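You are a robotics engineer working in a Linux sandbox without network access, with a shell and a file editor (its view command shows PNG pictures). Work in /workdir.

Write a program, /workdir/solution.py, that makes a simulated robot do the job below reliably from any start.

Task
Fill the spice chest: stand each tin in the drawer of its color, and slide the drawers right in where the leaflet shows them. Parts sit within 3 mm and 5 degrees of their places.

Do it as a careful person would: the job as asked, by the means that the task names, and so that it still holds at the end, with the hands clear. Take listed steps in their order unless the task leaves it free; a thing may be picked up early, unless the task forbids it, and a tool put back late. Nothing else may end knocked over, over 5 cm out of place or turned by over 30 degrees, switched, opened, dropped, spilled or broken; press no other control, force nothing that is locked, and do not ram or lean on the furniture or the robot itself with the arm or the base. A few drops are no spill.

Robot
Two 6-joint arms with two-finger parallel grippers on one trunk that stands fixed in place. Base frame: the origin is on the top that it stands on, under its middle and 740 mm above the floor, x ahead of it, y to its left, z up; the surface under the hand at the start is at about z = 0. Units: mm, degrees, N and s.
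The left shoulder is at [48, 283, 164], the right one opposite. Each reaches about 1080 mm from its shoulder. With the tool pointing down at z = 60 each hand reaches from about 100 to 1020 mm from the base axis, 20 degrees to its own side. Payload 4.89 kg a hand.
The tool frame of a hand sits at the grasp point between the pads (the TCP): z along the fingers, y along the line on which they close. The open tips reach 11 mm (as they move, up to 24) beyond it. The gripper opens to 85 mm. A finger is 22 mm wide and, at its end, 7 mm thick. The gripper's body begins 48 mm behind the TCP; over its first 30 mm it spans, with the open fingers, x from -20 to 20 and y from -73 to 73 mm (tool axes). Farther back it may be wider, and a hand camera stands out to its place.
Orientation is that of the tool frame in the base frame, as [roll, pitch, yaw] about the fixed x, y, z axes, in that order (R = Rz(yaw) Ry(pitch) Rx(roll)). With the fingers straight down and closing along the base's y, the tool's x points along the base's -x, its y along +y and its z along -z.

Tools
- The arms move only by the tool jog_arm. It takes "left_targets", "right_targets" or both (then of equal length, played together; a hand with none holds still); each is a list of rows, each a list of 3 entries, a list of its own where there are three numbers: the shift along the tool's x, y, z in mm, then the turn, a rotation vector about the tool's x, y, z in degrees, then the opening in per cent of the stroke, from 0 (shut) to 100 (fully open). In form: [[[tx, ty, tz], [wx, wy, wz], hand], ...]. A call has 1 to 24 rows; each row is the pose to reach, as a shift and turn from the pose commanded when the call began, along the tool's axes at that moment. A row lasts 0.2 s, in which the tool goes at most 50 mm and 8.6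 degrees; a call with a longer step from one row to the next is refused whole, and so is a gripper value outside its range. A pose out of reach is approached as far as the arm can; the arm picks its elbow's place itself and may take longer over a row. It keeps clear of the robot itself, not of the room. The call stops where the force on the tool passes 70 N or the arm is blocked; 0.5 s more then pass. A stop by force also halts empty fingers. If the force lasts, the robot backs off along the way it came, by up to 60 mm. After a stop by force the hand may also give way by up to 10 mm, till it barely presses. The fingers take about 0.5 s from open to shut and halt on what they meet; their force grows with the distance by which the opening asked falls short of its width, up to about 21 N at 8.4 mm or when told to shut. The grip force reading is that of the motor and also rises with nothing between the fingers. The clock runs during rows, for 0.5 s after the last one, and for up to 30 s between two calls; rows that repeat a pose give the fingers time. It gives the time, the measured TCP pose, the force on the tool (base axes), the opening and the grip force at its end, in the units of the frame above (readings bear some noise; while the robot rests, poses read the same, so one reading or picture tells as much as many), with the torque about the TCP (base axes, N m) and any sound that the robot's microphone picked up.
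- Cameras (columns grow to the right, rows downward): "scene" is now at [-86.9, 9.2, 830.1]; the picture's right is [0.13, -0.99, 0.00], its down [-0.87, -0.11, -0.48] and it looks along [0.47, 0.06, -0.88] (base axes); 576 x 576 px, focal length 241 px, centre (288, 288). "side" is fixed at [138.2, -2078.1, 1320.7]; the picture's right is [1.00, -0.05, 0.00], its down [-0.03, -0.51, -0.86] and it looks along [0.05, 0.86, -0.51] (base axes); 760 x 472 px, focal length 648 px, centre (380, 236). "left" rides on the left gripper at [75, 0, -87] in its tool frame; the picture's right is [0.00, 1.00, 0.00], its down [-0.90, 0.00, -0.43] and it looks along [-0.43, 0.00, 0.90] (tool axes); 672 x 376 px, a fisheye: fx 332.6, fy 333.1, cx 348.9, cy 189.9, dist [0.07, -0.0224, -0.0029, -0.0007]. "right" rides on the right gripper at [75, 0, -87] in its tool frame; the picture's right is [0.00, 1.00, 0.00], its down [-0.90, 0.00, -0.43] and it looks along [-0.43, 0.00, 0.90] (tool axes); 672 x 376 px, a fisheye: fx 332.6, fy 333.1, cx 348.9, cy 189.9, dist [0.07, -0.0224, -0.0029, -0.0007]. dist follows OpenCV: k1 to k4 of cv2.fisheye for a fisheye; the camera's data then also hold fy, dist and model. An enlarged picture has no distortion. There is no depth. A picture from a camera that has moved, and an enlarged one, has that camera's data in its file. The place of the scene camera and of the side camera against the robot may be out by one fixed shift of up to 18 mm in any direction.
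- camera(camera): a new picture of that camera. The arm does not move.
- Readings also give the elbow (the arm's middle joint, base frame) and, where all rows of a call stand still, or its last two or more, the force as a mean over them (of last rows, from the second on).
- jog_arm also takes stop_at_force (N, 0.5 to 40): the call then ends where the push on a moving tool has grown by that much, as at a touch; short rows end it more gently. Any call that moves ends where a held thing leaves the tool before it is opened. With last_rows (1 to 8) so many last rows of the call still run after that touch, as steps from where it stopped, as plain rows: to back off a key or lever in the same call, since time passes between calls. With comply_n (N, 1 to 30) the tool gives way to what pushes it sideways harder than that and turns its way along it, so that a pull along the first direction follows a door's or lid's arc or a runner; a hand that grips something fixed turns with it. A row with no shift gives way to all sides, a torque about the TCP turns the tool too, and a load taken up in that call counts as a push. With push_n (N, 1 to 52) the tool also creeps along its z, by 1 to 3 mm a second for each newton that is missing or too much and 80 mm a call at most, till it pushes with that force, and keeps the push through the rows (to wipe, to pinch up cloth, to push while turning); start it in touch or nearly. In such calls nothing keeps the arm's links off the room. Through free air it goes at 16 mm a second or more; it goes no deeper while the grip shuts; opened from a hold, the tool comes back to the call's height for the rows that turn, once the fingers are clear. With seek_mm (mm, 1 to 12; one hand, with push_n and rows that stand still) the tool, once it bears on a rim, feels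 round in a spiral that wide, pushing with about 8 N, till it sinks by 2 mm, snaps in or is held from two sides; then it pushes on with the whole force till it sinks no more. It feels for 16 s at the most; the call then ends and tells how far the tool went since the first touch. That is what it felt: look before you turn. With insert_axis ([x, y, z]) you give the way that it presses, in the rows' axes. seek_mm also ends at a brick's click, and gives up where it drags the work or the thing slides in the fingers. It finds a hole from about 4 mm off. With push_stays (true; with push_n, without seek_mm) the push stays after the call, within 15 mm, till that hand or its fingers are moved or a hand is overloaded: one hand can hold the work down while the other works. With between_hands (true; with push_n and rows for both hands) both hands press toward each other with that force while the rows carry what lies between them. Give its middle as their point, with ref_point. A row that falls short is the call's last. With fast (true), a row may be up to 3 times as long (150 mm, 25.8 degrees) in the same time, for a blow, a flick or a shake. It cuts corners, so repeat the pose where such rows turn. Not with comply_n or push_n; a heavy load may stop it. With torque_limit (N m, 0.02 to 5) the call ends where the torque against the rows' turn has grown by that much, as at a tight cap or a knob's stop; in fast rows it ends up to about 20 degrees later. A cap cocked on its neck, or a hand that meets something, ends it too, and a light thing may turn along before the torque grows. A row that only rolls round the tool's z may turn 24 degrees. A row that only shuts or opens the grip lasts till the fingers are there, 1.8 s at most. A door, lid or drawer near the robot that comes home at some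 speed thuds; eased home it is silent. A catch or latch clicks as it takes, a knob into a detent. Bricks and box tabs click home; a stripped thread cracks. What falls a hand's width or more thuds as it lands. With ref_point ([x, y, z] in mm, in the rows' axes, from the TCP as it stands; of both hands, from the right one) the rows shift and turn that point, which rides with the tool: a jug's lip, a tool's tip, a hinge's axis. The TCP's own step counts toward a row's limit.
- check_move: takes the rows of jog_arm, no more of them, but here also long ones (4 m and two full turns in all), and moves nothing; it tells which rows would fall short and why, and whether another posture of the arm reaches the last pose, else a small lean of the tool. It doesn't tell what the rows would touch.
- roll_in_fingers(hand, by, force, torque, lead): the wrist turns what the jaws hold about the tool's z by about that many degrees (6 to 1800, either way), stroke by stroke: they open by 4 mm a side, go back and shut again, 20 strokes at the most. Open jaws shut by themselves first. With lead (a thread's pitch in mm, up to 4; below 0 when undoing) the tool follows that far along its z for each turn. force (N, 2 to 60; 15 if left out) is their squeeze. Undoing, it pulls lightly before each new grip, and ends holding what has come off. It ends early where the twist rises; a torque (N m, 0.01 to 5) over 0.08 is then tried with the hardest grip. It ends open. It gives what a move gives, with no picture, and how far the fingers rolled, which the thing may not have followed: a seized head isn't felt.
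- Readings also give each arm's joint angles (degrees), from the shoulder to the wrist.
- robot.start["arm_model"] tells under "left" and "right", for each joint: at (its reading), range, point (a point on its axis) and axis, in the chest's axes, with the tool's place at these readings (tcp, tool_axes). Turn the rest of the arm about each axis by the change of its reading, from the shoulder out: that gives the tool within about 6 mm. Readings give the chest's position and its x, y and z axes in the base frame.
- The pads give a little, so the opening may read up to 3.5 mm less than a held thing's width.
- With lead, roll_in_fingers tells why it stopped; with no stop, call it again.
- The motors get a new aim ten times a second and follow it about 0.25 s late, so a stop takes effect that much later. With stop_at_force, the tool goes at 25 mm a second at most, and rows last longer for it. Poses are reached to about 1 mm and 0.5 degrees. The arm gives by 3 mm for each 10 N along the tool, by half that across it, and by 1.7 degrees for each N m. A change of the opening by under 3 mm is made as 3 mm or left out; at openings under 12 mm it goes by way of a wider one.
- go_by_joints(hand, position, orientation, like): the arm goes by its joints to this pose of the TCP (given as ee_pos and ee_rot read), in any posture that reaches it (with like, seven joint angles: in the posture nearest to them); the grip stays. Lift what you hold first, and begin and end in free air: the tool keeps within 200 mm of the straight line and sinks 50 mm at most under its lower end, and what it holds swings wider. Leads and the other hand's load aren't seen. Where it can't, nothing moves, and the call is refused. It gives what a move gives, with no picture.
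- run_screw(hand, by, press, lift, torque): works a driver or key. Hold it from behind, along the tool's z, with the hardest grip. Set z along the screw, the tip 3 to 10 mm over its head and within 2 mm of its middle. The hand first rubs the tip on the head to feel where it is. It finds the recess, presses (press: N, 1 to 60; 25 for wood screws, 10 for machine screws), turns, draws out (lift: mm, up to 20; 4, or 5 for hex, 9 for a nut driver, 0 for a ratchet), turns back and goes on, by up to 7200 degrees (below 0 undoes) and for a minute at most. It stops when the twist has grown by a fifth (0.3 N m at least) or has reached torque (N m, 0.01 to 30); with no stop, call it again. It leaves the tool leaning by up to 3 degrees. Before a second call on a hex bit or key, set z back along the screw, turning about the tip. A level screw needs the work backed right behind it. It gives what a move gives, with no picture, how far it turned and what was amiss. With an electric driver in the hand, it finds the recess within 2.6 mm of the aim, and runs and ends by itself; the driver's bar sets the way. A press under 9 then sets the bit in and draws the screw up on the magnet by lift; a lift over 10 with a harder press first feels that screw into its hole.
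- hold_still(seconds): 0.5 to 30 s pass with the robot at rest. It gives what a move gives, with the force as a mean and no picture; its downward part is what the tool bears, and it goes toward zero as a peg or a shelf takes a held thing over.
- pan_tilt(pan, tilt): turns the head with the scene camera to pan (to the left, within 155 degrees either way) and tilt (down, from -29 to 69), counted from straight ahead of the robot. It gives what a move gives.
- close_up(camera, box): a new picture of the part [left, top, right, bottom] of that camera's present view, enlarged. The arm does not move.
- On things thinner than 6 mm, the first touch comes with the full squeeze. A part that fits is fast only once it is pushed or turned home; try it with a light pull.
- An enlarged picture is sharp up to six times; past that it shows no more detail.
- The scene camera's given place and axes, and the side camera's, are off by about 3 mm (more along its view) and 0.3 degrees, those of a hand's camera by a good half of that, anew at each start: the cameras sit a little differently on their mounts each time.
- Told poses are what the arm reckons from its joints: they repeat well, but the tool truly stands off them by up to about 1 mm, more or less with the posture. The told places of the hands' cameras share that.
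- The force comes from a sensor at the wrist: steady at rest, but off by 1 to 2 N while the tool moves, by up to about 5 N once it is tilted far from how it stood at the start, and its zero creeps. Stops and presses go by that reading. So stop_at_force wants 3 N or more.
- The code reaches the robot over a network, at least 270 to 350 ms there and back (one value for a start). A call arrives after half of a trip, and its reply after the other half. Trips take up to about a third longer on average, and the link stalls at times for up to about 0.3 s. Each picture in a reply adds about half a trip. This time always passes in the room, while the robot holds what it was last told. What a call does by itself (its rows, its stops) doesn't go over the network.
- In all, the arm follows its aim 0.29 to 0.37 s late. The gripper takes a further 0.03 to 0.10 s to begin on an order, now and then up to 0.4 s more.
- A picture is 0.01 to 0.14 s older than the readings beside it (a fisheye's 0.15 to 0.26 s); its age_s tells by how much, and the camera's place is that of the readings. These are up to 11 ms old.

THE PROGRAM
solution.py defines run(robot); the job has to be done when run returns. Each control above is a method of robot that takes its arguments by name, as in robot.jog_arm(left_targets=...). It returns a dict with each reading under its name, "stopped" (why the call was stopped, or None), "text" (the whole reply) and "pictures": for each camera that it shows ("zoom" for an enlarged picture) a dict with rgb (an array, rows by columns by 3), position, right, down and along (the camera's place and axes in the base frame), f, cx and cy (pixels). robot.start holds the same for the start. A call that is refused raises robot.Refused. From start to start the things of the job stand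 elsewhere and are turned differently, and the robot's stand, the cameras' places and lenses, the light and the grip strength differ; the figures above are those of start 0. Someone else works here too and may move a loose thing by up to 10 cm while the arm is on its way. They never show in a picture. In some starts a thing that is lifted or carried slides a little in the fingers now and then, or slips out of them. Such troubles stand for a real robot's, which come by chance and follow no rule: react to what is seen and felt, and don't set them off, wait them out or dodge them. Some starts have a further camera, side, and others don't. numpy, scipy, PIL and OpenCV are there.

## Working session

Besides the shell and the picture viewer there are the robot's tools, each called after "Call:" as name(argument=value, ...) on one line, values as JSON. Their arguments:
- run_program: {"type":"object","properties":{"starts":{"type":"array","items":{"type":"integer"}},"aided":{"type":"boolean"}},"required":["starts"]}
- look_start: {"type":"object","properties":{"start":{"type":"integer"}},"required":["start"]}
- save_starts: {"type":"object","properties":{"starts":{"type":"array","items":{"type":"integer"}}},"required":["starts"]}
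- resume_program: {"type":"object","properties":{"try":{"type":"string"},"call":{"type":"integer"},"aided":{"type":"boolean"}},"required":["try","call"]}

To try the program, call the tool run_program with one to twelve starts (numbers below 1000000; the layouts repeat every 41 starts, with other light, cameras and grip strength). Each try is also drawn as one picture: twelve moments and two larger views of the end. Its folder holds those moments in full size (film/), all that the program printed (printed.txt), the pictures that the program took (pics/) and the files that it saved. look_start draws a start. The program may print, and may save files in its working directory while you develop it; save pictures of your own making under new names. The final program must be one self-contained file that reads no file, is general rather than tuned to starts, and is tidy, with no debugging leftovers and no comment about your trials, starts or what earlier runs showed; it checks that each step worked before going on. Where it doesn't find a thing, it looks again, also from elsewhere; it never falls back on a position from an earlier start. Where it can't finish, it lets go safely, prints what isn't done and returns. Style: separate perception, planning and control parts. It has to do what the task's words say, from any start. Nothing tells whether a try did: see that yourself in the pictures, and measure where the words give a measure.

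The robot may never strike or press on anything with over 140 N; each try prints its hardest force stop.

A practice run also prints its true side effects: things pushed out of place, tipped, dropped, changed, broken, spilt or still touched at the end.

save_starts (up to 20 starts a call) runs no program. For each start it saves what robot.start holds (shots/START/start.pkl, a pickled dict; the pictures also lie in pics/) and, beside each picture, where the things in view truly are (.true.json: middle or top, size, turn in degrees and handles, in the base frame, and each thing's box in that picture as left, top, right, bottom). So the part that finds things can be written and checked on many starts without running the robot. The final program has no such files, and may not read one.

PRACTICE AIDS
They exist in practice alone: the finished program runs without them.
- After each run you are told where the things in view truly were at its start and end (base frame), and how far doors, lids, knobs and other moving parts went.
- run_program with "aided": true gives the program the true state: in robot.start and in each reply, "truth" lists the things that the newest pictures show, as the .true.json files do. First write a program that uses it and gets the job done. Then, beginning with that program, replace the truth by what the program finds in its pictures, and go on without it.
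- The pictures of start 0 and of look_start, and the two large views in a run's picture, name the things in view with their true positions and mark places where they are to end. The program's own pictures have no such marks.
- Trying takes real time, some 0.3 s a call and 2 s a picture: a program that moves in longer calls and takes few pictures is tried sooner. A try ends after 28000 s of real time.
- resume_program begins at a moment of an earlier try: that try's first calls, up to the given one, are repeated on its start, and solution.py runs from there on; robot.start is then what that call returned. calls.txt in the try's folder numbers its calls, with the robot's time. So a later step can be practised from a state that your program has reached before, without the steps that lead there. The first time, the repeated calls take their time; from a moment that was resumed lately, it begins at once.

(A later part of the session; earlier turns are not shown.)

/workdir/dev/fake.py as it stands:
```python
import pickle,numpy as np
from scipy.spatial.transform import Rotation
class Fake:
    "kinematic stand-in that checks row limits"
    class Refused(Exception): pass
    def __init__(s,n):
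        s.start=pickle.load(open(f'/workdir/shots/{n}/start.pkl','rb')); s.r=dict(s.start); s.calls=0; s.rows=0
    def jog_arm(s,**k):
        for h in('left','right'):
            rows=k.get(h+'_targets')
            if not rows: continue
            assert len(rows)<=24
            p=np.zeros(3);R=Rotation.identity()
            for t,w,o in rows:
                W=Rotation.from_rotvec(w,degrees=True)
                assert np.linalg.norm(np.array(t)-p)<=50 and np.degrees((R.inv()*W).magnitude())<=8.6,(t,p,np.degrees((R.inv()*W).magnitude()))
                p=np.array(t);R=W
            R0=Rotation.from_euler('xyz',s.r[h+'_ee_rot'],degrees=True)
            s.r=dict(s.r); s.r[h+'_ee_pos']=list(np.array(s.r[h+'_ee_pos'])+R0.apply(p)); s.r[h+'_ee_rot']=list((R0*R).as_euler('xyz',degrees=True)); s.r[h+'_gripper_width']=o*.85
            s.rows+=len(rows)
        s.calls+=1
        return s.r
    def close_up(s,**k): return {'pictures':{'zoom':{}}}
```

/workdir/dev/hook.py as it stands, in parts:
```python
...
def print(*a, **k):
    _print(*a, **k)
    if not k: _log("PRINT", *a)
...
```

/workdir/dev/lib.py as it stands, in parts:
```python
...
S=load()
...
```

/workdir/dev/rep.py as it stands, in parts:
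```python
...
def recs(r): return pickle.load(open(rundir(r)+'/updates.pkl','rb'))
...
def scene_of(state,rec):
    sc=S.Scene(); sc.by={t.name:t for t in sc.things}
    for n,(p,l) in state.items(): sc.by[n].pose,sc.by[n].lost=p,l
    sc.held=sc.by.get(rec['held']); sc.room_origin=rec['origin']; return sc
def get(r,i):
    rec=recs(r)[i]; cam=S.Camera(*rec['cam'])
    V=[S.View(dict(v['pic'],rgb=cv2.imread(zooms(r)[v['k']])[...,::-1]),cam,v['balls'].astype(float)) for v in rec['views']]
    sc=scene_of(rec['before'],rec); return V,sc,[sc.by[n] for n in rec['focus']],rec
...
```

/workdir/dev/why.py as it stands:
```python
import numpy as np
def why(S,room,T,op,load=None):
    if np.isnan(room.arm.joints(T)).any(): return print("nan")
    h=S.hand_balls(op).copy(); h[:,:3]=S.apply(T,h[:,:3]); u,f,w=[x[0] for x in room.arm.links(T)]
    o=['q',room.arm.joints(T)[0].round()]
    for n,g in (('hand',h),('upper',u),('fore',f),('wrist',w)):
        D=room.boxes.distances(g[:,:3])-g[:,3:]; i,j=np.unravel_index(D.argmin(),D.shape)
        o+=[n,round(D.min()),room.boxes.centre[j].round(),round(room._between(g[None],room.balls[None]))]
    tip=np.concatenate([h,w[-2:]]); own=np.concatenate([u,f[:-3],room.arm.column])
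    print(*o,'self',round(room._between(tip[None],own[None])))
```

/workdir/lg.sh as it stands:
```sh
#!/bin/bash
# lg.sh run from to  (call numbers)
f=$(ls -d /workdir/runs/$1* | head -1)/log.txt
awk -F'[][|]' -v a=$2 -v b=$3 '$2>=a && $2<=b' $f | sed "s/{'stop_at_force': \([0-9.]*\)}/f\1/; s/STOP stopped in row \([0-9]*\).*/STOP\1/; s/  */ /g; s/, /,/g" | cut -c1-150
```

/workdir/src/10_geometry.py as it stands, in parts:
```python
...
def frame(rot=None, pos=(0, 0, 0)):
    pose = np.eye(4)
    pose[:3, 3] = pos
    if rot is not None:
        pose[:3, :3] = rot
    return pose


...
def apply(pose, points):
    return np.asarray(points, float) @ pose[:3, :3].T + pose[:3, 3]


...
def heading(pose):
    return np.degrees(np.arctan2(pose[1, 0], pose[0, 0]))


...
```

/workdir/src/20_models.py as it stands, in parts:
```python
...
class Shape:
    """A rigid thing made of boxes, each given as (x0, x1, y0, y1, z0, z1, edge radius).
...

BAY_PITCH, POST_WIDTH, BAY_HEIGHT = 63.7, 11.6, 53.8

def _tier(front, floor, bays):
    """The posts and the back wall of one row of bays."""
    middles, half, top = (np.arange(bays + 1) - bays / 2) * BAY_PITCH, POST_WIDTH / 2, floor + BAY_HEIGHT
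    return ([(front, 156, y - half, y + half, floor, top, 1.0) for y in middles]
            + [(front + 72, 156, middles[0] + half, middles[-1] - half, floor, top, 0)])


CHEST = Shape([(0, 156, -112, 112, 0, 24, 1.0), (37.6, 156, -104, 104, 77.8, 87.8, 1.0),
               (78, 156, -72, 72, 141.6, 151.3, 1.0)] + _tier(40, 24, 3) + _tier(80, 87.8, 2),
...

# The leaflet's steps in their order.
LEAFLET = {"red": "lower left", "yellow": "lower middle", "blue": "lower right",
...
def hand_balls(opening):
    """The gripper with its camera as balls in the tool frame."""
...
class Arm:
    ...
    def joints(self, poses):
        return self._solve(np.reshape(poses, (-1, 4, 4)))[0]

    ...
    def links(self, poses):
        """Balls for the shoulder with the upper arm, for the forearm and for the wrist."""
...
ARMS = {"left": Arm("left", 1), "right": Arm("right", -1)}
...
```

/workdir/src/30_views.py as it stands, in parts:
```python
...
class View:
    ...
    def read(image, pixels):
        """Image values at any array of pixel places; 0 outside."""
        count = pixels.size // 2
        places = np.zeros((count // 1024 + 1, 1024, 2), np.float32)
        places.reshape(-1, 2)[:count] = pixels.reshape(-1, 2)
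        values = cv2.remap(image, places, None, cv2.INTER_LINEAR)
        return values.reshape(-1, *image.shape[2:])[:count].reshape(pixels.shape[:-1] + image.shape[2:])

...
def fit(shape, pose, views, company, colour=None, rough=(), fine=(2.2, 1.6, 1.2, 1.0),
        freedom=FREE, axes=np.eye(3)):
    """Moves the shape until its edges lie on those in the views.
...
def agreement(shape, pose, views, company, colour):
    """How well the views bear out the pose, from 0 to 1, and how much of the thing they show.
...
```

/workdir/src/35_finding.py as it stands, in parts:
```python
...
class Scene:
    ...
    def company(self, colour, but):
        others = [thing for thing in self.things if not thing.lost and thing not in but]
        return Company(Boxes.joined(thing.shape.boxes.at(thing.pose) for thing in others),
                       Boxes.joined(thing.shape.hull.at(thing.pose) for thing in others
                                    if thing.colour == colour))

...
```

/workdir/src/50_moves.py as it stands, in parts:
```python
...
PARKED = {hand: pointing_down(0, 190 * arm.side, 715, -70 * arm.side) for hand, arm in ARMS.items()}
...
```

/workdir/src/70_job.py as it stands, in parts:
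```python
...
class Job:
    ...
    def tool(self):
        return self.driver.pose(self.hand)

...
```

View /tmp/o.png

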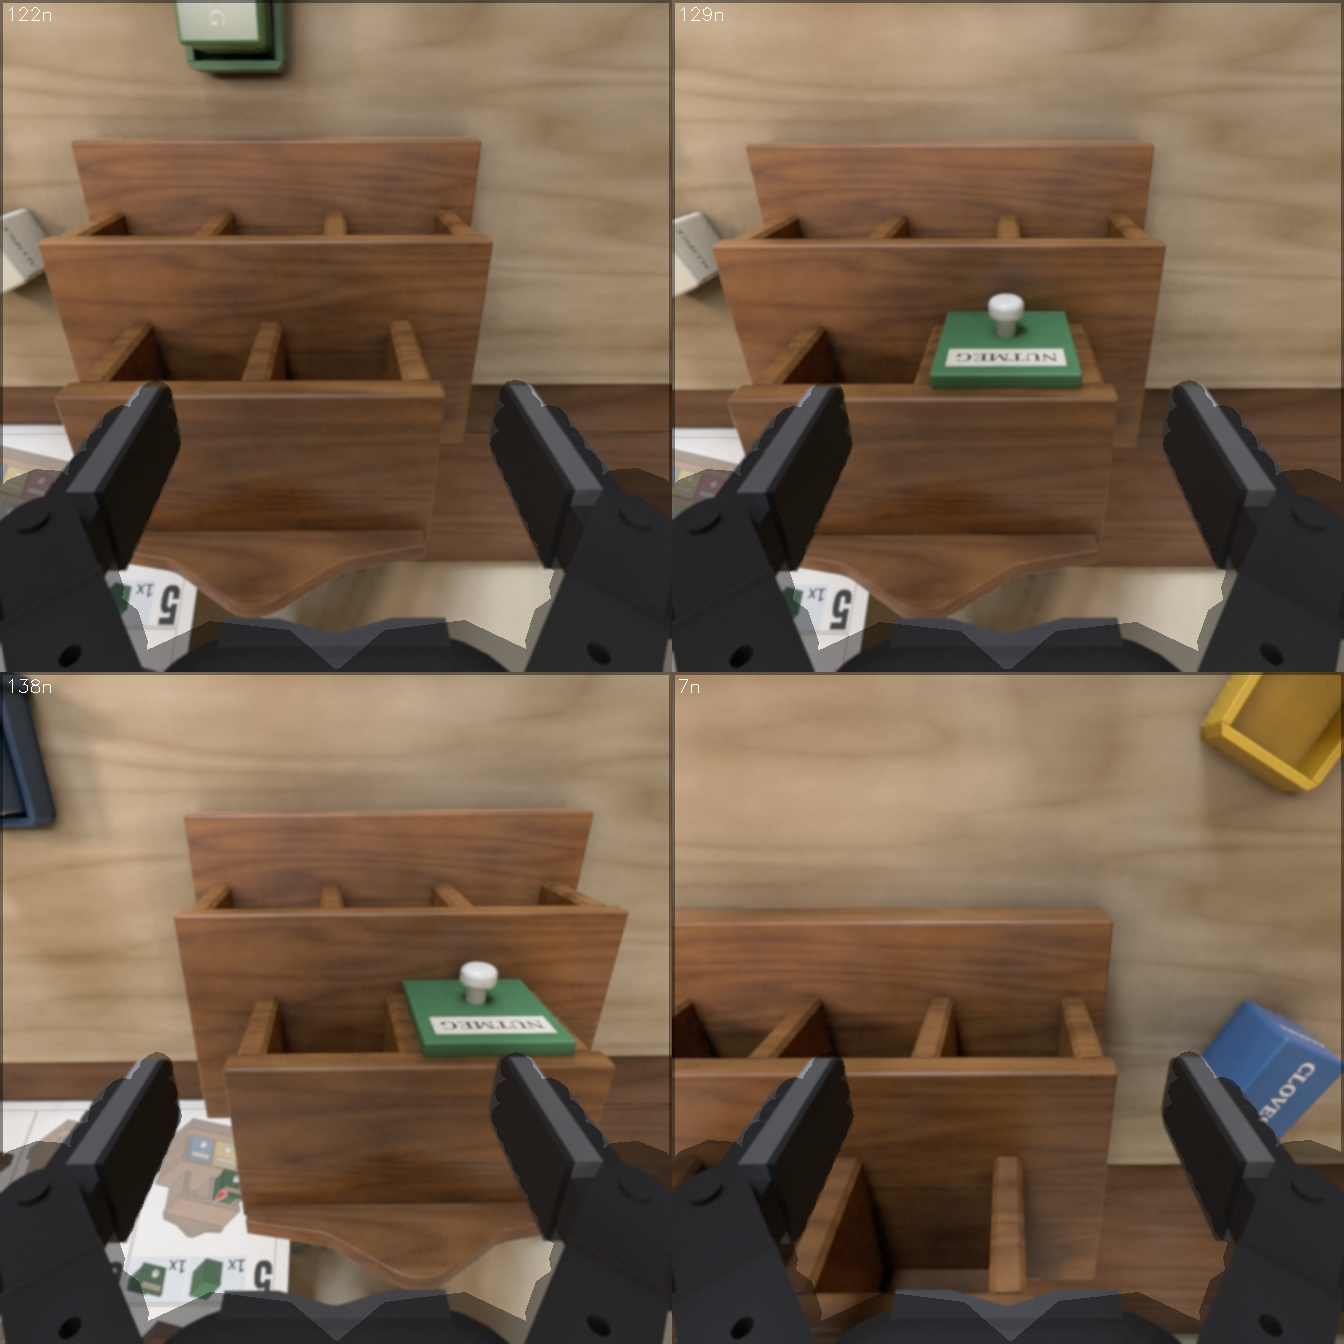

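```bash
cd /workdir && python3 - <<'E'
import sys; sys.path.insert(0,'dev')
from rep import *
last=None
for i,r in enumerate(recs('011')):
    c=r['truth'].get('chest')
    if c and (c['centre'],c['yaw'])!=last: last=(c['centre'],c['yaw']); print(i,r['call'],last,r['held'])
E
grep -n "MOVE" runs/011_start19/log.txt | uniq -f2 | tail -12 | cut -c1-100
```

```text
0 11 ([409.0, 100.0, 107.0], -90.0) None
160 714 ([412.0, 56.0, 107.0], -79.0) red drawer
161 719 ([414.0, 57.0, 107.0], -79.0) red drawer
165 739 ([414.0, 57.0, 107.0], -80.0) red drawer
791:[539|996] MOVE cream drawer right -> [111.0, 160.0, 0.0] w49.8 c0 lean 0
813:[556|1028] MOVE cream tin right -> cream drawer w38.0 c1 lean 0
837:[573|1067] MOVE cream drawer right -> chest w49.8 c0 lean 0
864:[593|1114] MOVE cream drawer right -> chest w49.8 c0.0 lean 0
880:[604|1132] MOVE push cream drawer right
1019:[703|1360] MOVE red drawer right -> chest w49.8 c0 lean 0
1039:[717|1395] MOVE red drawer right -> chest w49.8 c0.0 lean 0
1169:[800|1561] MOVE yellow drawer right -> chest w49.8 c0 lean 0
1190:[811|1579] MOVE yellow drawer right -> [221.0, 24.0, 14.0] w49.8 c8 lean 0
1326:[887|1699] MOVE blue drawer right -> chest w49.8 c0 lean 0
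1351:[905|1732] MOVE blue drawer right -> chest w49.8 c0.0 lean 0
1435:[961|1823] MOVE blue drawer right -> chest w49.8 c0.0 lean 1
```

```bash
cd /workdir && ./lg.sh 011 696 722; ./lg.sh 011 800 822; ./lg.sh 011 303 311; grep "^\[71[2-5]" runs/011_start19/log.txt | grep STOP; sed -n 712,718p runs/011_start19/calls.txt | cut -c1-200
```

```text
[696|1347] jog r 16 [371.2,66.9,136.2] err [0.3,0.2,-0.2] 0.4 op 0.0 F [-0.1,0.9,1.4] f6 
[697|1349] jog r 6 [375.2,67.2,136.2] err [-5.8,0.2,-0.2] 0.3 op 0.0 F [-0.3,-0.1,0.8] f5 STOP5
[698|1352] jog r 7 [365.5,67.1,205.9] err [0.3,-0.0,-0.3] 0.0 op 0.0 F [0.4,0.5,1.1] 
[699|1354] jog r 2 [365.5,67.1,205.9] err [0.0,0.0,0.0] 0.1 op 85.1 F [0.5,0.5,1.2] 
[700|1355] jog r 2 [388.5,67.5,217.0] err [-0.0,0.4,0.2] 0.5 op 85.1 F [-0.3,1.0,0.7] 
[701|1355] LOOK #156 2.6s held=None
[701|1355] chest q0.75 [411.0,99.0,107.0] d [0.0,-0.3,0.0] 0.1 err [2.3,-1.2,0.0] yaw 0.4 tilt 0.0/0
[701|1355] cream drawer q0.80 [432.0,67.0,130.0] d [1.7,-0.6,-0.0] 0.1 err [1.3,-0.3,-3.7] yaw 0.3 tilt 0.0/0
[702|1360] jog r 4 [312.7,97.8,204.1] err [-0.6,-0.2,0.1] 0.3 op 85.1 F [0.4,1.2,1.2] 
[703|1360] LOOK #157 4.6s held=None
[703|1360] green drawer q0.84 [435.0,132.0,130.0] d [1.5,2.8,-0.0] 2.1 err [3.6,0.7,-3.7] yaw 2.4 tilt 0.0/0
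[703|1360] cream drawer q0.74 [435.0,65.0,130.0] d [2.6,-1.3,-0.0] 2.4 err [3.9,-1.5,-3.7] yaw -2.1 tilt 0.0/0
[703|1360] green tin q1.00 [443.0,131.0,128.0] d [1.5,3.1,-0.0] 2.1 err [3.7,0.5,-3.2] yaw 2.4 tilt 0.0/0
[703|1360] cream tin q1.00 [445.0,66.0,128.0] d [2.6,-1.7,-0.0] 2.4 err [3.8,-1.8,-3.2] yaw -2.1 tilt 0.0/0
[703|1360] MOVE red drawer right -> chest w49.8 c0 lean 0
[704|1367] jog r 4 [348.3,162.4,152.8] err [0.5,0.4,-0.2] 0.3 op 85.1 F [-0.5,0.6,1.0] 
[705|1367] LOOK #158 1.7s held=None
[705|1367] chest q0.73 [412.0,100.0,107.0] d [0.4,1.1,-0.0] 0.3 err [2.7,-0.1,0.0] yaw 0.2 tilt 0.0/0
[706|1370] jog r 2 [348.3,162.3,152.9] err [0.0,-0.1,0.1] 0.1 op 68.4 F [-0.4,0.7,1.1] 
[707|1373] jog r 8 [376.8,419.2,108.5] err [0.1,-0.1,0.2] 0.4 op 68.4 F [0.0,0.2,1.2] 
[708|1373] LOOK #159 0.1s held=None
[708|1373] red drawer q0.96 [375.0,419.0,42.0] d [0.3,0.0,-0.0] 0.0 err [0.4,-0.7,-0.5] yaw 0.3 tilt 0.0/0
[708|1373] red tin q0.89 [384.0,420.0,40.0] d [0.2,0.0,-0.0] 0.0 err [0.2,-0.4,-0.0] yaw -0.7 tilt 0.0/0
[709|1375] jog r 2 [377.5,418.8,97.7] err [0.5,-0.5,-0.6] 0.3 op 68.0 F [0.1,0.8,0.9] 
[710|1380] jog r 17 [377.3,419.0,38.5] err [0.3,-0.3,0.2] 0.3 op 68.0 F [0.0,1.0,1.1] f6 
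[711|1382] jog r 2 [376.9,419.1,38.9] err [-0.4,0.1,0.4] 0.1 op 49.9 F [-0.2,1.0,1.4] 
[712|1384] jog r 6 [377.3,419.5,113.9] err [0.3,0.2,-0.4] 0.5 op 49.9 F [-0.2,0.5,-0.3] 
[713|1387] jog r 11 [323.7,163.1,131.4] err [1.0,-0.2,-0.9] 0.4 op 49.9 F [-0.2,1.2,0.6] 
[714|1387] LOOK #160 0.5s held=red drawer
[714|1387] red drawer q0.97 [322.0,163.0,135.0] d [-0.2,-0.2,-0.3] 0.1 err [-0.1,-0.8,0.2] yaw -0.4 tilt 0.1/0
[715|1390] jog r 3 [322.6,164.5,102.6] err [-0.3,1.0,2.8] 0.6 op 49.9 F [-2.7,0.3,7.3] 
[716|1392] jog r 10 [322.4,164.1,79.6] err [-0.5,0.6,14.8] 0.4 op 49.9 F [-2.8,1.3,0.8] f6 STOP8
[717|1395] jog r 10 [323.6,163.0,100.0] err [0.7,-0.5,0.2] 0.3 op 49.9 F [0.4,0.5,-0.1] 
[717|1395] PRINT red: the red drawer met something on its way down
[717|1395] MOVE red drawer right -> chest w49.8 c0.0 lean 0
[718|1397] jog r 3 [322.4,163.2,132.9] err [-0.5,-0.3,0.3] 0.3 op 49.9 F [-0.1,1.2,-0.5] 
[719|1397] LOOK #161 1.0s held=red drawer
[719|1397] red drawer q0.42 [321.0,163.0,137.0] err [16.7,-1.3,6.8] yaw 0.3 tilt 0.3/47
[720|1400] jog r 3 [323.4,163.4,99.3] err [0.5,-0.1,-0.5] 0.4 op 49.9 F [0.3,0.3,0.8] 
[721|1401] jog r 9 [323.4,163.9,94.5] err [0.5,0.4,29.7] 0.1 op 49.9 F [-0.6,0.2,-0.3] f6 STOP4
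[722|1405] jog r 11 [322.7,162.9,100.1] err [-0.2,-0.6,0.3] 0.2 op 49.9 F [0.4,0.3,-0.1] 
[722|1405] PRINT red: the red drawer met something on its way down
[722|1405] MOVE red drawer right -> chest w49.8 c0.0 lean 0
[800|1561] jog r 5 [134.9,158.6,113.1] err [-0.3,0.0,0.1] 0.1 op 60.1 F [0.0,0.5,0.3] 
[800|1561] MOVE yellow drawer right -> chest w49.8 c0 lean 0
[801|1563] jog r 2 [134.9,158.6,113.5] err [0.0,0.0,0.4] 0.0 op 85.1 F [-0.4,0.2,0.5] 
[802|1565] jog r 7 [349.1,100.0,153.7] err [0.4,0.3,0.7] 0.2 op 85.1 F [-0.6,1.1,1.3] 
[803|1565] LOOK #177 1.1s held=None
[803|1565] chest LOST q0.33 [412.0,100.0,107.0] err [-2.3,42.9,0.0] yaw -9.8 tilt 0.0/0
[804|1568] jog r 2 [348.7,100.2,153.6] err [-0.4,0.2,-0.1] 0.1 op 68.4 F [-0.7,0.9,1.4] 
[805|1571] jog r 9 [135.1,301.2,126.0] err [-0.4,-0.9,-1.2] 0.3 op 68.4 F [0.4,0.2,1.3] 
[806|1571] LOOK #178 0.5s held=None
[806|1571] chest LOST q-1.00 [412.0,100.0,107.0] err [-2.3,42.9,0.0] yaw -9.8 tilt 0.0/0
[806|1571] yellow drawer q0.51 [135.0,304.0,29.0] d [1.0,1.8,-32.9] 8.4 err [0.1,-1.1,-0.5] yaw 0.3 tilt 0.0/0
[806|1571] yellow tin q0.43 [145.0,305.0,26.0] d [1.1,3.6,-33.0] 8.4 err [-2.4,-2.7,0.0] yaw 1.3 tilt 0.0/0
[807|1574] jog r 2 [135.5,301.0,126.2] err [0.4,-0.2,0.2] 0.1 op 85.1 F [0.7,0.2,1.3] 
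[808|1577] jog r 10 [329.4,54.9,260.4] err [-0.6,0.0,0.4] 0.2 op 85.1 F [-0.7,0.5,1.0] 
[810|1579] jog r 4 [329.5,145.1,259.7] err [-0.5,0.2,-0.3] 0.4 op 85.1 F [0.6,0.1,1.5] 
[811|1579] LOOK #179 3.8s held=None
[811|1579] chest q-1.00 [418.0,56.0,107.0] d [5.9,-43.5,-0.0] 10.2 err [3.6,-0.6,0.0] yaw 0.4 tilt 0.0/0
[811|1579] green drawer q1.00 [435.0,93.0,130.0] d [-0.3,-39.8,-0.0] 10.2 err [4.9,1.9,-3.7] yaw 2.3 tilt 0.0/0
[811|1579] cream drawer q1.00 [447.0,28.0,130.0] d [11.4,-38.8,-0.0] 10.2 err [5.6,-2.3,-3.7] yaw -2.2 tilt 0.0/0
[811|1579] red tin q0.58 [154.0,153.0,44.0] d [11.9,-6.0,-0.0] 0.1 err [4.1,-4.3,18.4] yaw -1.4 tilt 0.1/0
[811|1579] green tin q1.00 [443.0,93.0,128.0] d [-0.2,-38.4,0.0] 10.2 err [5.0,1.1,-3.2] yaw 2.3 tilt 0.0/0
[811|1579] cream tin q1.00 [456.0,30.0,128.0] d [11.2,-37.0,-0.0] 10.2 err [5.2,-1.9,-3.2] yaw -1.2 tilt 0.0/0
[811|1579] MOVE yellow drawer right -> [221.0,24.0,14.0] w49.8 c8 lean 0
[812|1585] jog r 2 [329.7,144.8,259.8] err [0.2,-0.3,0.1] 0.1 op 68.4 F [0.6,0.0,1.4] 
[813|1588] jog r 9 [148.7,306.0,94.3] err [0.1,0.1,-0.0] 0.2 op 68.4 F [-0.2,0.5,1.4] 
[814|1588] LOOK #180 0.1s held=None
[814|1588] yellow drawer q0.95 [135.0,304.0,29.0] d [0.0,0.1,0.0] 0.1 err [0.2,-1.0,-0.5] yaw 0.2 tilt 0.0/0
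[814|1588] yellow tin q0.84 [147.0,307.0,26.0] d [2.8,2.0,0.0] 0.1 err [0.5,-0.7,0.0] yaw 1.2 tilt 0.0/0
[815|1590] jog r 2 [148.5,305.8,88.3] err [-0.1,-0.1,4.0] 0.3 op 68.0 F [0.0,0.7,1.9] 
[816|1591] jog r 18 [148.5,305.8,88.4] err [-0.1,-0.1,64.1] 0.3 op 68.0 F [0.1,0.7,1.9] f6 
[817|1593] jog r 5 [148.5,305.8,158.1] err [0.1,0.0,-0.3] 0.1 op 68.4 F [0.8,1.5,0.7] 
[817|1593] PRINT yellow: the fingers met something on their way down to the yellow drawer
[817|1593] MOVE yellow drawer right -> [221.0,24.0,14.0] w49.8 c8 lean 0
[818|1595] jog r 3 [148.7,306.0,94.5] err [0.1,0.1,0.2] 0.3 op 68.0 F [0.0,0.4,1.5] 
[819|1595] LOOK #181 0.1s held=None
[819|1595] yellow drawer q0.96 [135.0,304.0,29.0] d [-0.2,0.0,0.0] 0.1 err [-0.0,-1.0,-0.5] yaw 0.1 tilt 0.0/0
[819|1595] yellow tin q0.84 [147.0,307.0,26.0] d [-0.4,-0.0,0.0] 0.1 err [0.1,-0.7,0.0] yaw 1.1 tilt 0.0/0
[820|1597] jog r 2 [148.4,306.0,88.4] err [-0.1,0.0,4.1] 0.2 op 68.0 F [-0.6,1.1,1.2] 
[821|1599] jog r 18 [148.4,306.0,88.4] err [-0.1,0.0,64.1] 0.2 op 68.0 F [-0.3,1.0,1.1] f6 
[822|1601] jog r 5 [148.7,306.0,158.8] err [0.4,0.1,0.4] 0.0 op 68.4 F [-0.4,1.0,0.8] 
[822|1601] PRINT yellow: the fingers met something on their way down to the yellow drawer
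[822|1601] MOVE yellow drawer right -> [221.0,24.0,14.0] w49.8 c8 lean 0
[303|553] jog r 8 [321.9,99.5,99.7] err [0.2,-0.9,0.1] 0.1 op 49.9 F [0.3,0.8,-0.1] 
[303|553] PRINT yellow: the yellow drawer did not go in
[304|557] jog r 11 [135.2,302.1,100.8] err [-0.4,0.3,0.3] 0.2 op 49.9 F [0.3,0.2,-0.2] 
[305|557] LOOK #74 0.1s held=yellow drawer
[305|557] yellow drawer q0.99 [134.0,302.0,105.0] d [-0.0,-0.0,0.0] 0.1 err [-0.2,-0.4,-0.2] yaw 0.0 tilt 0.3/0
[306|559] jog r 3 [135.4,301.7,71.8] err [-0.2,-0.1,0.4] 0.2 op 49.9 F [-1.0,0.6,0.3] 
[307|561] jog r 9 [135.5,302.2,57.4] err [-0.1,0.4,21.0] 0.2 op 49.9 F [-0.5,0.5,-0.3] f6 
[308|562] jog r 10 [135.6,302.2,57.5] err [-0.0,0.4,-13.9] 0.2 op 49.9 F [-0.4,0.5,-0.2] 
[308|562] PRINT the arm was stopped on its way: the arm fell short
[309|563] jog r 14 [135.5,302.2,57.4] err [-0.1,0.0,57.4] 0.0 op 49.9 F [-0.5,0.7,0.1] f5 
[310|565] jog r 2 [135.6,302.2,57.4] err [0.1,0.0,0.0] 0.0 op 60.1 F [-0.5,0.8,0.9] 
[311|567] jog r 5 [136.2,301.8,127.6] err [0.5,-0.0,0.2] 0.0 op 60.1 F [-0.5,0.4,0.3] 
[311|567] MOVE blue tin right -> blue drawer w38.0 c1 lean 0
712 1384.0 s jog_arm
713 1387.2 s jog_arm
714 1387.5 s close_up
715 1389.7 s jog_arm
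716 1392.1 s jog_arm
717 1395.0 s jog_arm
718 1396.7 s jog_arm
```

```bash
cd /workdir && python3 - <<'E'
import sys; sys.path.insert(0,'dev')
from rep import *
for i,p,op in ((74,(135.5,302.2,57.4),50),(180,(148.5,305.8,88.3),68),(178,(135.1,301.2,126),68)):
    V,sc,f,rec=get('011',i); T=V[0].tool.copy(); T[:3,3]=p
    print(i,'x axis',T[:3,0],'z',T[:3,2], S.ARMS['right'].joints(T))
    A=S.ARMS['right']; L=S.ARMS['left']
    mine={'hand':np.column_stack([S.apply(T,S.hand_balls(op)[:,:3]),S.hand_balls(op)[:,3]]),**dict(zip(('upper','fore','wrist'),[x[0] for x in A.links(T)]))}
    P=S.PARKED['left']
    oth={'col':L.column,'mast':S.MAST,'lhand':np.column_stack([S.apply(P,S.hand_balls(85)[:,:3]),S.hand_balls(85)[:,3]]),**dict(zip(('lupper','lfore','lwrist'),[x[0] for x in L.links(P)]))}
    for a,x in mine.items():
        for b,y in oth.items():
            d=np.linalg.norm(x[:,None,:3]-y[None,:,:3],axis=2)-x[:,None,3]-y[None,:,3]
            if d.min()<70: k=np.unravel_index(d.argmin(),d.shape); print('  ',a,b,d.min().round(1),x[k[0]],y[k[1]])
E
grep -n "check_move" -r dev/*.py | head -5; cat dev/sim.py
```

```text
74 x axis [-1.    0.    0.01] z [-0.01  0.01 -1.  ] [[ 73.16  39.52  79.98 119.85  89.31  73.21]]
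   hand col 20.8 [130.31 360.49 135.     8.5 ] [ 60.  420.  141.5  63. ]
   hand lupper 25.9 [ 55.48 301.34 158.18  21.  ] [  8.03 401.4  164.    64.  ]
180 x axis [-0.99 -0.15 -0.  ] z [ 0.  0. -1.] [[ 72.5   38.38  76.82 115.27  90.04  63.96]]
   hand col 20.1 [133.4  365.33 170.37   8.5 ] [ 60. 420. 174.  63.]
   hand lupper 40.8 [ 68.3  293.7  188.21  21.  ] [  8.03 401.4  164.    64.  ]
178 x axis [-1. -0. -0.] z [ 0. -0. -1.] [[ 73.49  35.58  75.62 111.2   90.24  73.3 ]]
   hand col 19.7 [128.73 360.22 168.97   8.5 ] [ 60. 420. 174.  63.]
   hand lupper 41.3 [ 53.69 301.03 225.67  21.  ] [  8.03 401.4  164.    64.  ]
"offline run of the job: kinematic robot, perfect perception"
import sys,time; sys.path.insert(0,'/workdir/dev')
from lib import *
from fake import Fake
from why import why
def true_poses(n):
    T=truth_things(shot(n)[1]); o={}
    for k,(sh,p,t) in T.items():
        if t:
            c=S.apply(p,sh.middle)
            if t>80: R=p[:3,:3]@S.turn(90*S.X)
            else:
                b=T['board','board'][1]; d=c-b[:3,3]
                ax=-S.Y if 160-abs(d[0])<380-abs(d[1]) else -np.sign(d[1])*S.X
                R=S.turn(t*ax)@p[:3,:3]
            p=S.frame(R,c-R@sh.middle)
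            B=S.BOARD.boxes.at(T['board','board'][1]); p=S.shifted(p,10*S.Z)
            while min(B.distance(S.apply(p,sh.skin)).min(),S.apply(p,sh.skin)[:,2].min())>0: p=S.shifted(p,-.2*S.Z)
        o[k]=p
    return o
class SimJob(S.Job):
    def __init__(s,n,poses=None):
        s.fake=Fake(n); super().__init__(s.fake); s.T=poses or true_poses(n); s.log=[]; s.pics=0
        jog=s.fake.jog_arm; so=s.driver.set_opening; s.worst=99; s.want=0
        s.true_room=S.surroundings(s.T['chest','wood'][:3,3]*(1,1,0))
        def jog2(**k):
            r=jog(**k); r['stopped']=None
            for h in S.ARMS:
                if h+'_targets' in k and k[h+'_targets'][-1][2]==0: r[h+'_gripper_width']=s.want
            return r
        s.fake.jog_arm=jog2
    def view(s,box,masked=None):
        s.pics+=1; s.cameras[s.hand].board_tone=0
        return types.SimpleNamespace(tool=s.tool)
    def fetch(s,m):
        s.want=m.grasp.width; return super().fetch(m)
    def push_home(s,m):
        s.want=0; return super().push_home(m)
    def make(s,m):
        if isinstance(m,S.Push): s.log.append('P'+m.hand[0])
        else:
            k={None:'stage',s.scene.chest:'ins'}.get(m.anchor,'seat')
            odd=m.grasp.cost>1 or S.lean(m.target@m.grasp.tool)>1
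            s.log.append(f"{k}:{m.thing.colour[0]}{m.thing.name.split()[1][0]}{m.hand[0].upper()}"+(f"(w{m.grasp.width:.0f},c{m.grasp.cost:.0f},l{S.lean(m.target@m.grasp.tool):.0f})" if odd else ''))
        super().make(m)
    def go_all(s):
        sc=s.scene
        def update(views,focus=()):
            for th in sc.things:
                if th.pose is None: th.pose=s.T['board' if th is sc.board else 'chest' if th is sc.chest else th.name.split()[1],th.colour]
                th.lost=False
            sc.room_origin=s.T['chest','wood'][:3,3]*(1,1,0)
        sc.update=update; s.run()
if __name__=='__main__':
    S.MOVES_PER_COLOUR=9
    seen=set()
    def pr(*a):
        if (n,a) not in seen: seen.add((n,a)); print('  ',n,*a)
    S.print=pr
    for n in map(int,sys.argv[1:]):
        t0=time.time(); j=SimJob(n)
        try: j.go_all()
        except S.Trouble as e: print(n,'TROUBLE',e)
        print(n,'OK' if j.scene.chest.pose is not None and all(j.done(c) for c in S.LEAFLET) else 'FAIL',round(time.time()-t0),'s calls',j.fake.calls,'pics',j.pics,' '.join(x for x in j.log if x[0]!='P' and not(x[:3] in('ins','sea') and x[-1] in 'RL'))[:150],flush=True)
```

```bash
cd /workdir
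python3 - <<'E'
import re
def sub(f,a,b,n=1):
    s=open(f).read(); assert s.count(a)>=1,(f,a); open(f,'w').write(s.replace(a,b) if n==0 else s.replace(a,b,n))
f='src/20_models.py'
sub(f,'BAY_PITCH, POST_WIDTH, BAY_HEIGHT = 63.7, 11.6, 53.8','BAY_PITCH, POST_WIDTH, BAY_HEIGHT = 63.5, 11.6, 51.3')
s=open(f).read(); a=s.index('CHEST = Shape('); b=s.index("# The leaflet's steps")
s=s[:a]+'''CHEST = Shape([(1, 156, -111.6, 111.6, 0, 28, 1.0), (38.6, 156, -103.6, 103.6, 79.3, 91.2, 1.0),
               (78.6, 156, -72, 72, 142.5, 153, 1.0)] + _tier(39.8, 28, 3) + _tier(79.8, 91.2, 2),
              trim=[(146, 156, -70, 70, 153, 166), (146, 156, -40, 40, 166, 186)], spacing=4.0)
BAYS = {"lower left": (38.6, BAY_PITCH, 28), "lower middle": (38.6, 0, 28),
        "lower right": (38.6, -BAY_PITCH, 28),
        "upper left": (78.6, BAY_PITCH / 2, 91.2), "upper right": (78.6, -BAY_PITCH / 2, 91.2)}

'''+s[b:]
open(f,'w').write(s)
E
cat > dev/chq.py <<'E'
import sys; sys.path.insert(0,'/workdir/dev')
from rep import *
r=sys.argv[1]
for i in map(int,sys.argv[2:]):
    V,sc,f,rec=get(r,i); c=rec['truth'].get('chest'); sc=scene_of(rec['after'],rec)
    if not c: continue
    co=sc.company('wood',[sc.chest]); P=S.frame(pos=(331,100,14))
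    q=S.agreement(S.CHEST,P,V,co,'wood'); p=S.fit(S.CHEST,P,V,co,freedom=S.ON_ITS_BASE); q2=S.agreement(S.CHEST,p,V,co,'wood')
    print(i,rec['held'],c['centre'],np.round(q,2),round(q2[0],2),p[:3,3]-P[:3,3],round(S.heading(p),2))
E
python3 dev/chq.py 011 0 1 2 3 4 5 6 7 8 9 10 11 42 44 45 79 81 82 122 124 125 128 129 138 140 145 157 158 160 161 162 177
```

```text
0 None [409.0, 100.0, 107.0] [0.75 1.07] 0.78 [ 0.56 -1.06  0.  ] 0.19
1 None [409.0, 100.0, 107.0] [0. 0.] 0.0 [0. 0. 0.] 0.0
2 None [409.0, 100.0, 107.0] [0. 0.] 0.0 [0. 0. 0.] 0.0
3 None [409.0, 100.0, 107.0] [0. 0.] 0.0 [0. 0. 0.] 0.0
4 red tin [409.0, 100.0, 107.0] [0.72 0.41] 0.85 [ 0.87  0.56 -0.  ] 0.51
5 red tin [409.0, 100.0, 107.0] [0.61 0.37] 0.63 [-0.51  0.27 -0.  ] 0.37
6 None [409.0, 100.0, 107.0] [0.69 0.46] 0.65 [-0.45 -0.67 -0.  ] 0.21
7 None [409.0, 100.0, 107.0] [0.76 0.62] 0.8 [ 0.33 -0.81  0.  ] 0.22
8 None [409.0, 100.0, 107.0] [0.61 0.15] 0.66 [-0.83 -1.48 -0.  ] -0.03
9 red drawer [409.0, 100.0, 107.0] [0.73 0.2 ] 0.81 [ 0.66 -0.95  0.  ] 0.19
10 red drawer [409.0, 100.0, 107.0] [0.74 0.08] 0.57 [-0.82 -0.35 -0.  ] 0.09
11 red drawer [409.0, 100.0, 107.0] [0.75 0.2 ] 0.82 [ 0.67 -1.07  0.  ] 0.07
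42 None [409.0, 100.0, 107.0] [0.82 0.66] 0.85 [ 0.17 -0.75 -0.  ] 0.22
44 yellow drawer [409.0, 100.0, 107.0] [0.84 0.45] 0.88 [ 0.32 -0.69  0.  ] 0.2
45 yellow drawer [409.0, 100.0, 107.0] [0.73 0.2 ] 0.71 [-0.06 -0.39  0.  ] -0.08
79 None [409.0, 100.0, 107.0] [0.8  0.62] 0.82 [-0.1  -0.84 -0.  ] 0.25
81 blue drawer [409.0, 100.0, 107.0] [0.85 0.2 ] 0.85 [ 0.14 -0.41 -0.  ] 0.17
82 blue drawer [409.0, 100.0, 107.0] [0.76 0.08] 0.67 [-0.84  1.68  0.  ] -0.04
122 None [409.0, 100.0, 107.0] [0.73 0.91] 0.77 [ 0.58 -0.94 -0.  ] 0.23
124 green drawer [409.0, 100.0, 107.0] [0.76 0.78] 0.82 [ 0.58 -1.    0.  ] 0.15
125 green drawer [409.0, 100.0, 107.0] [0.8  0.47] 0.83 [ 0.3  -0.75  0.  ] 0.25
128 None [409.0, 100.0, 107.0] [0.7  0.86] 0.76 [ 0.4  -1.22 -0.  ] 0.25
129 None [409.0, 100.0, 107.0] [0.72 0.91] 0.76 [ 0.71 -0.96  0.  ] 0.2
138 None [409.0, 100.0, 107.0] [0.77 0.92] 0.81 [ 0.23 -1.13 -0.  ] 0.32
140 cream drawer [409.0, 100.0, 107.0] [0.78 0.78] 0.82 [ 0.26 -1.08 -0.  ] 0.31
145 None [409.0, 100.0, 107.0] [0.77 0.93] 0.81 [ 0.31 -1.09  0.  ] 0.26
157 None [409.0, 100.0, 107.0] [0.82 0.8 ] 0.86 [ 0.62 -0.71 -0.  ] 0.21
158 None [409.0, 100.0, 107.0] [0.75 0.62] 0.81 [ 0.67 -0.72  0.  ] 0.17
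160 red drawer [412.0, 56.0, 107.0] [0.38 0.21] 0.39 [-0.48 -1.13 -0.  ] 0.48
161 red drawer [414.0, 57.0, 107.0] [0.38 0.21] 0.44 [0.03 0.54 0.  ] 0.89
162 red drawer [414.0, 57.0, 107.0] [0.38 0.2 ] 0.43 [-0.06  0.38  0.  ] 0.91
177 None [414.0, 57.0, 107.0] [0.32 0.66] 0.33 [-0.02 -0.11  0.  ] 0.36
```

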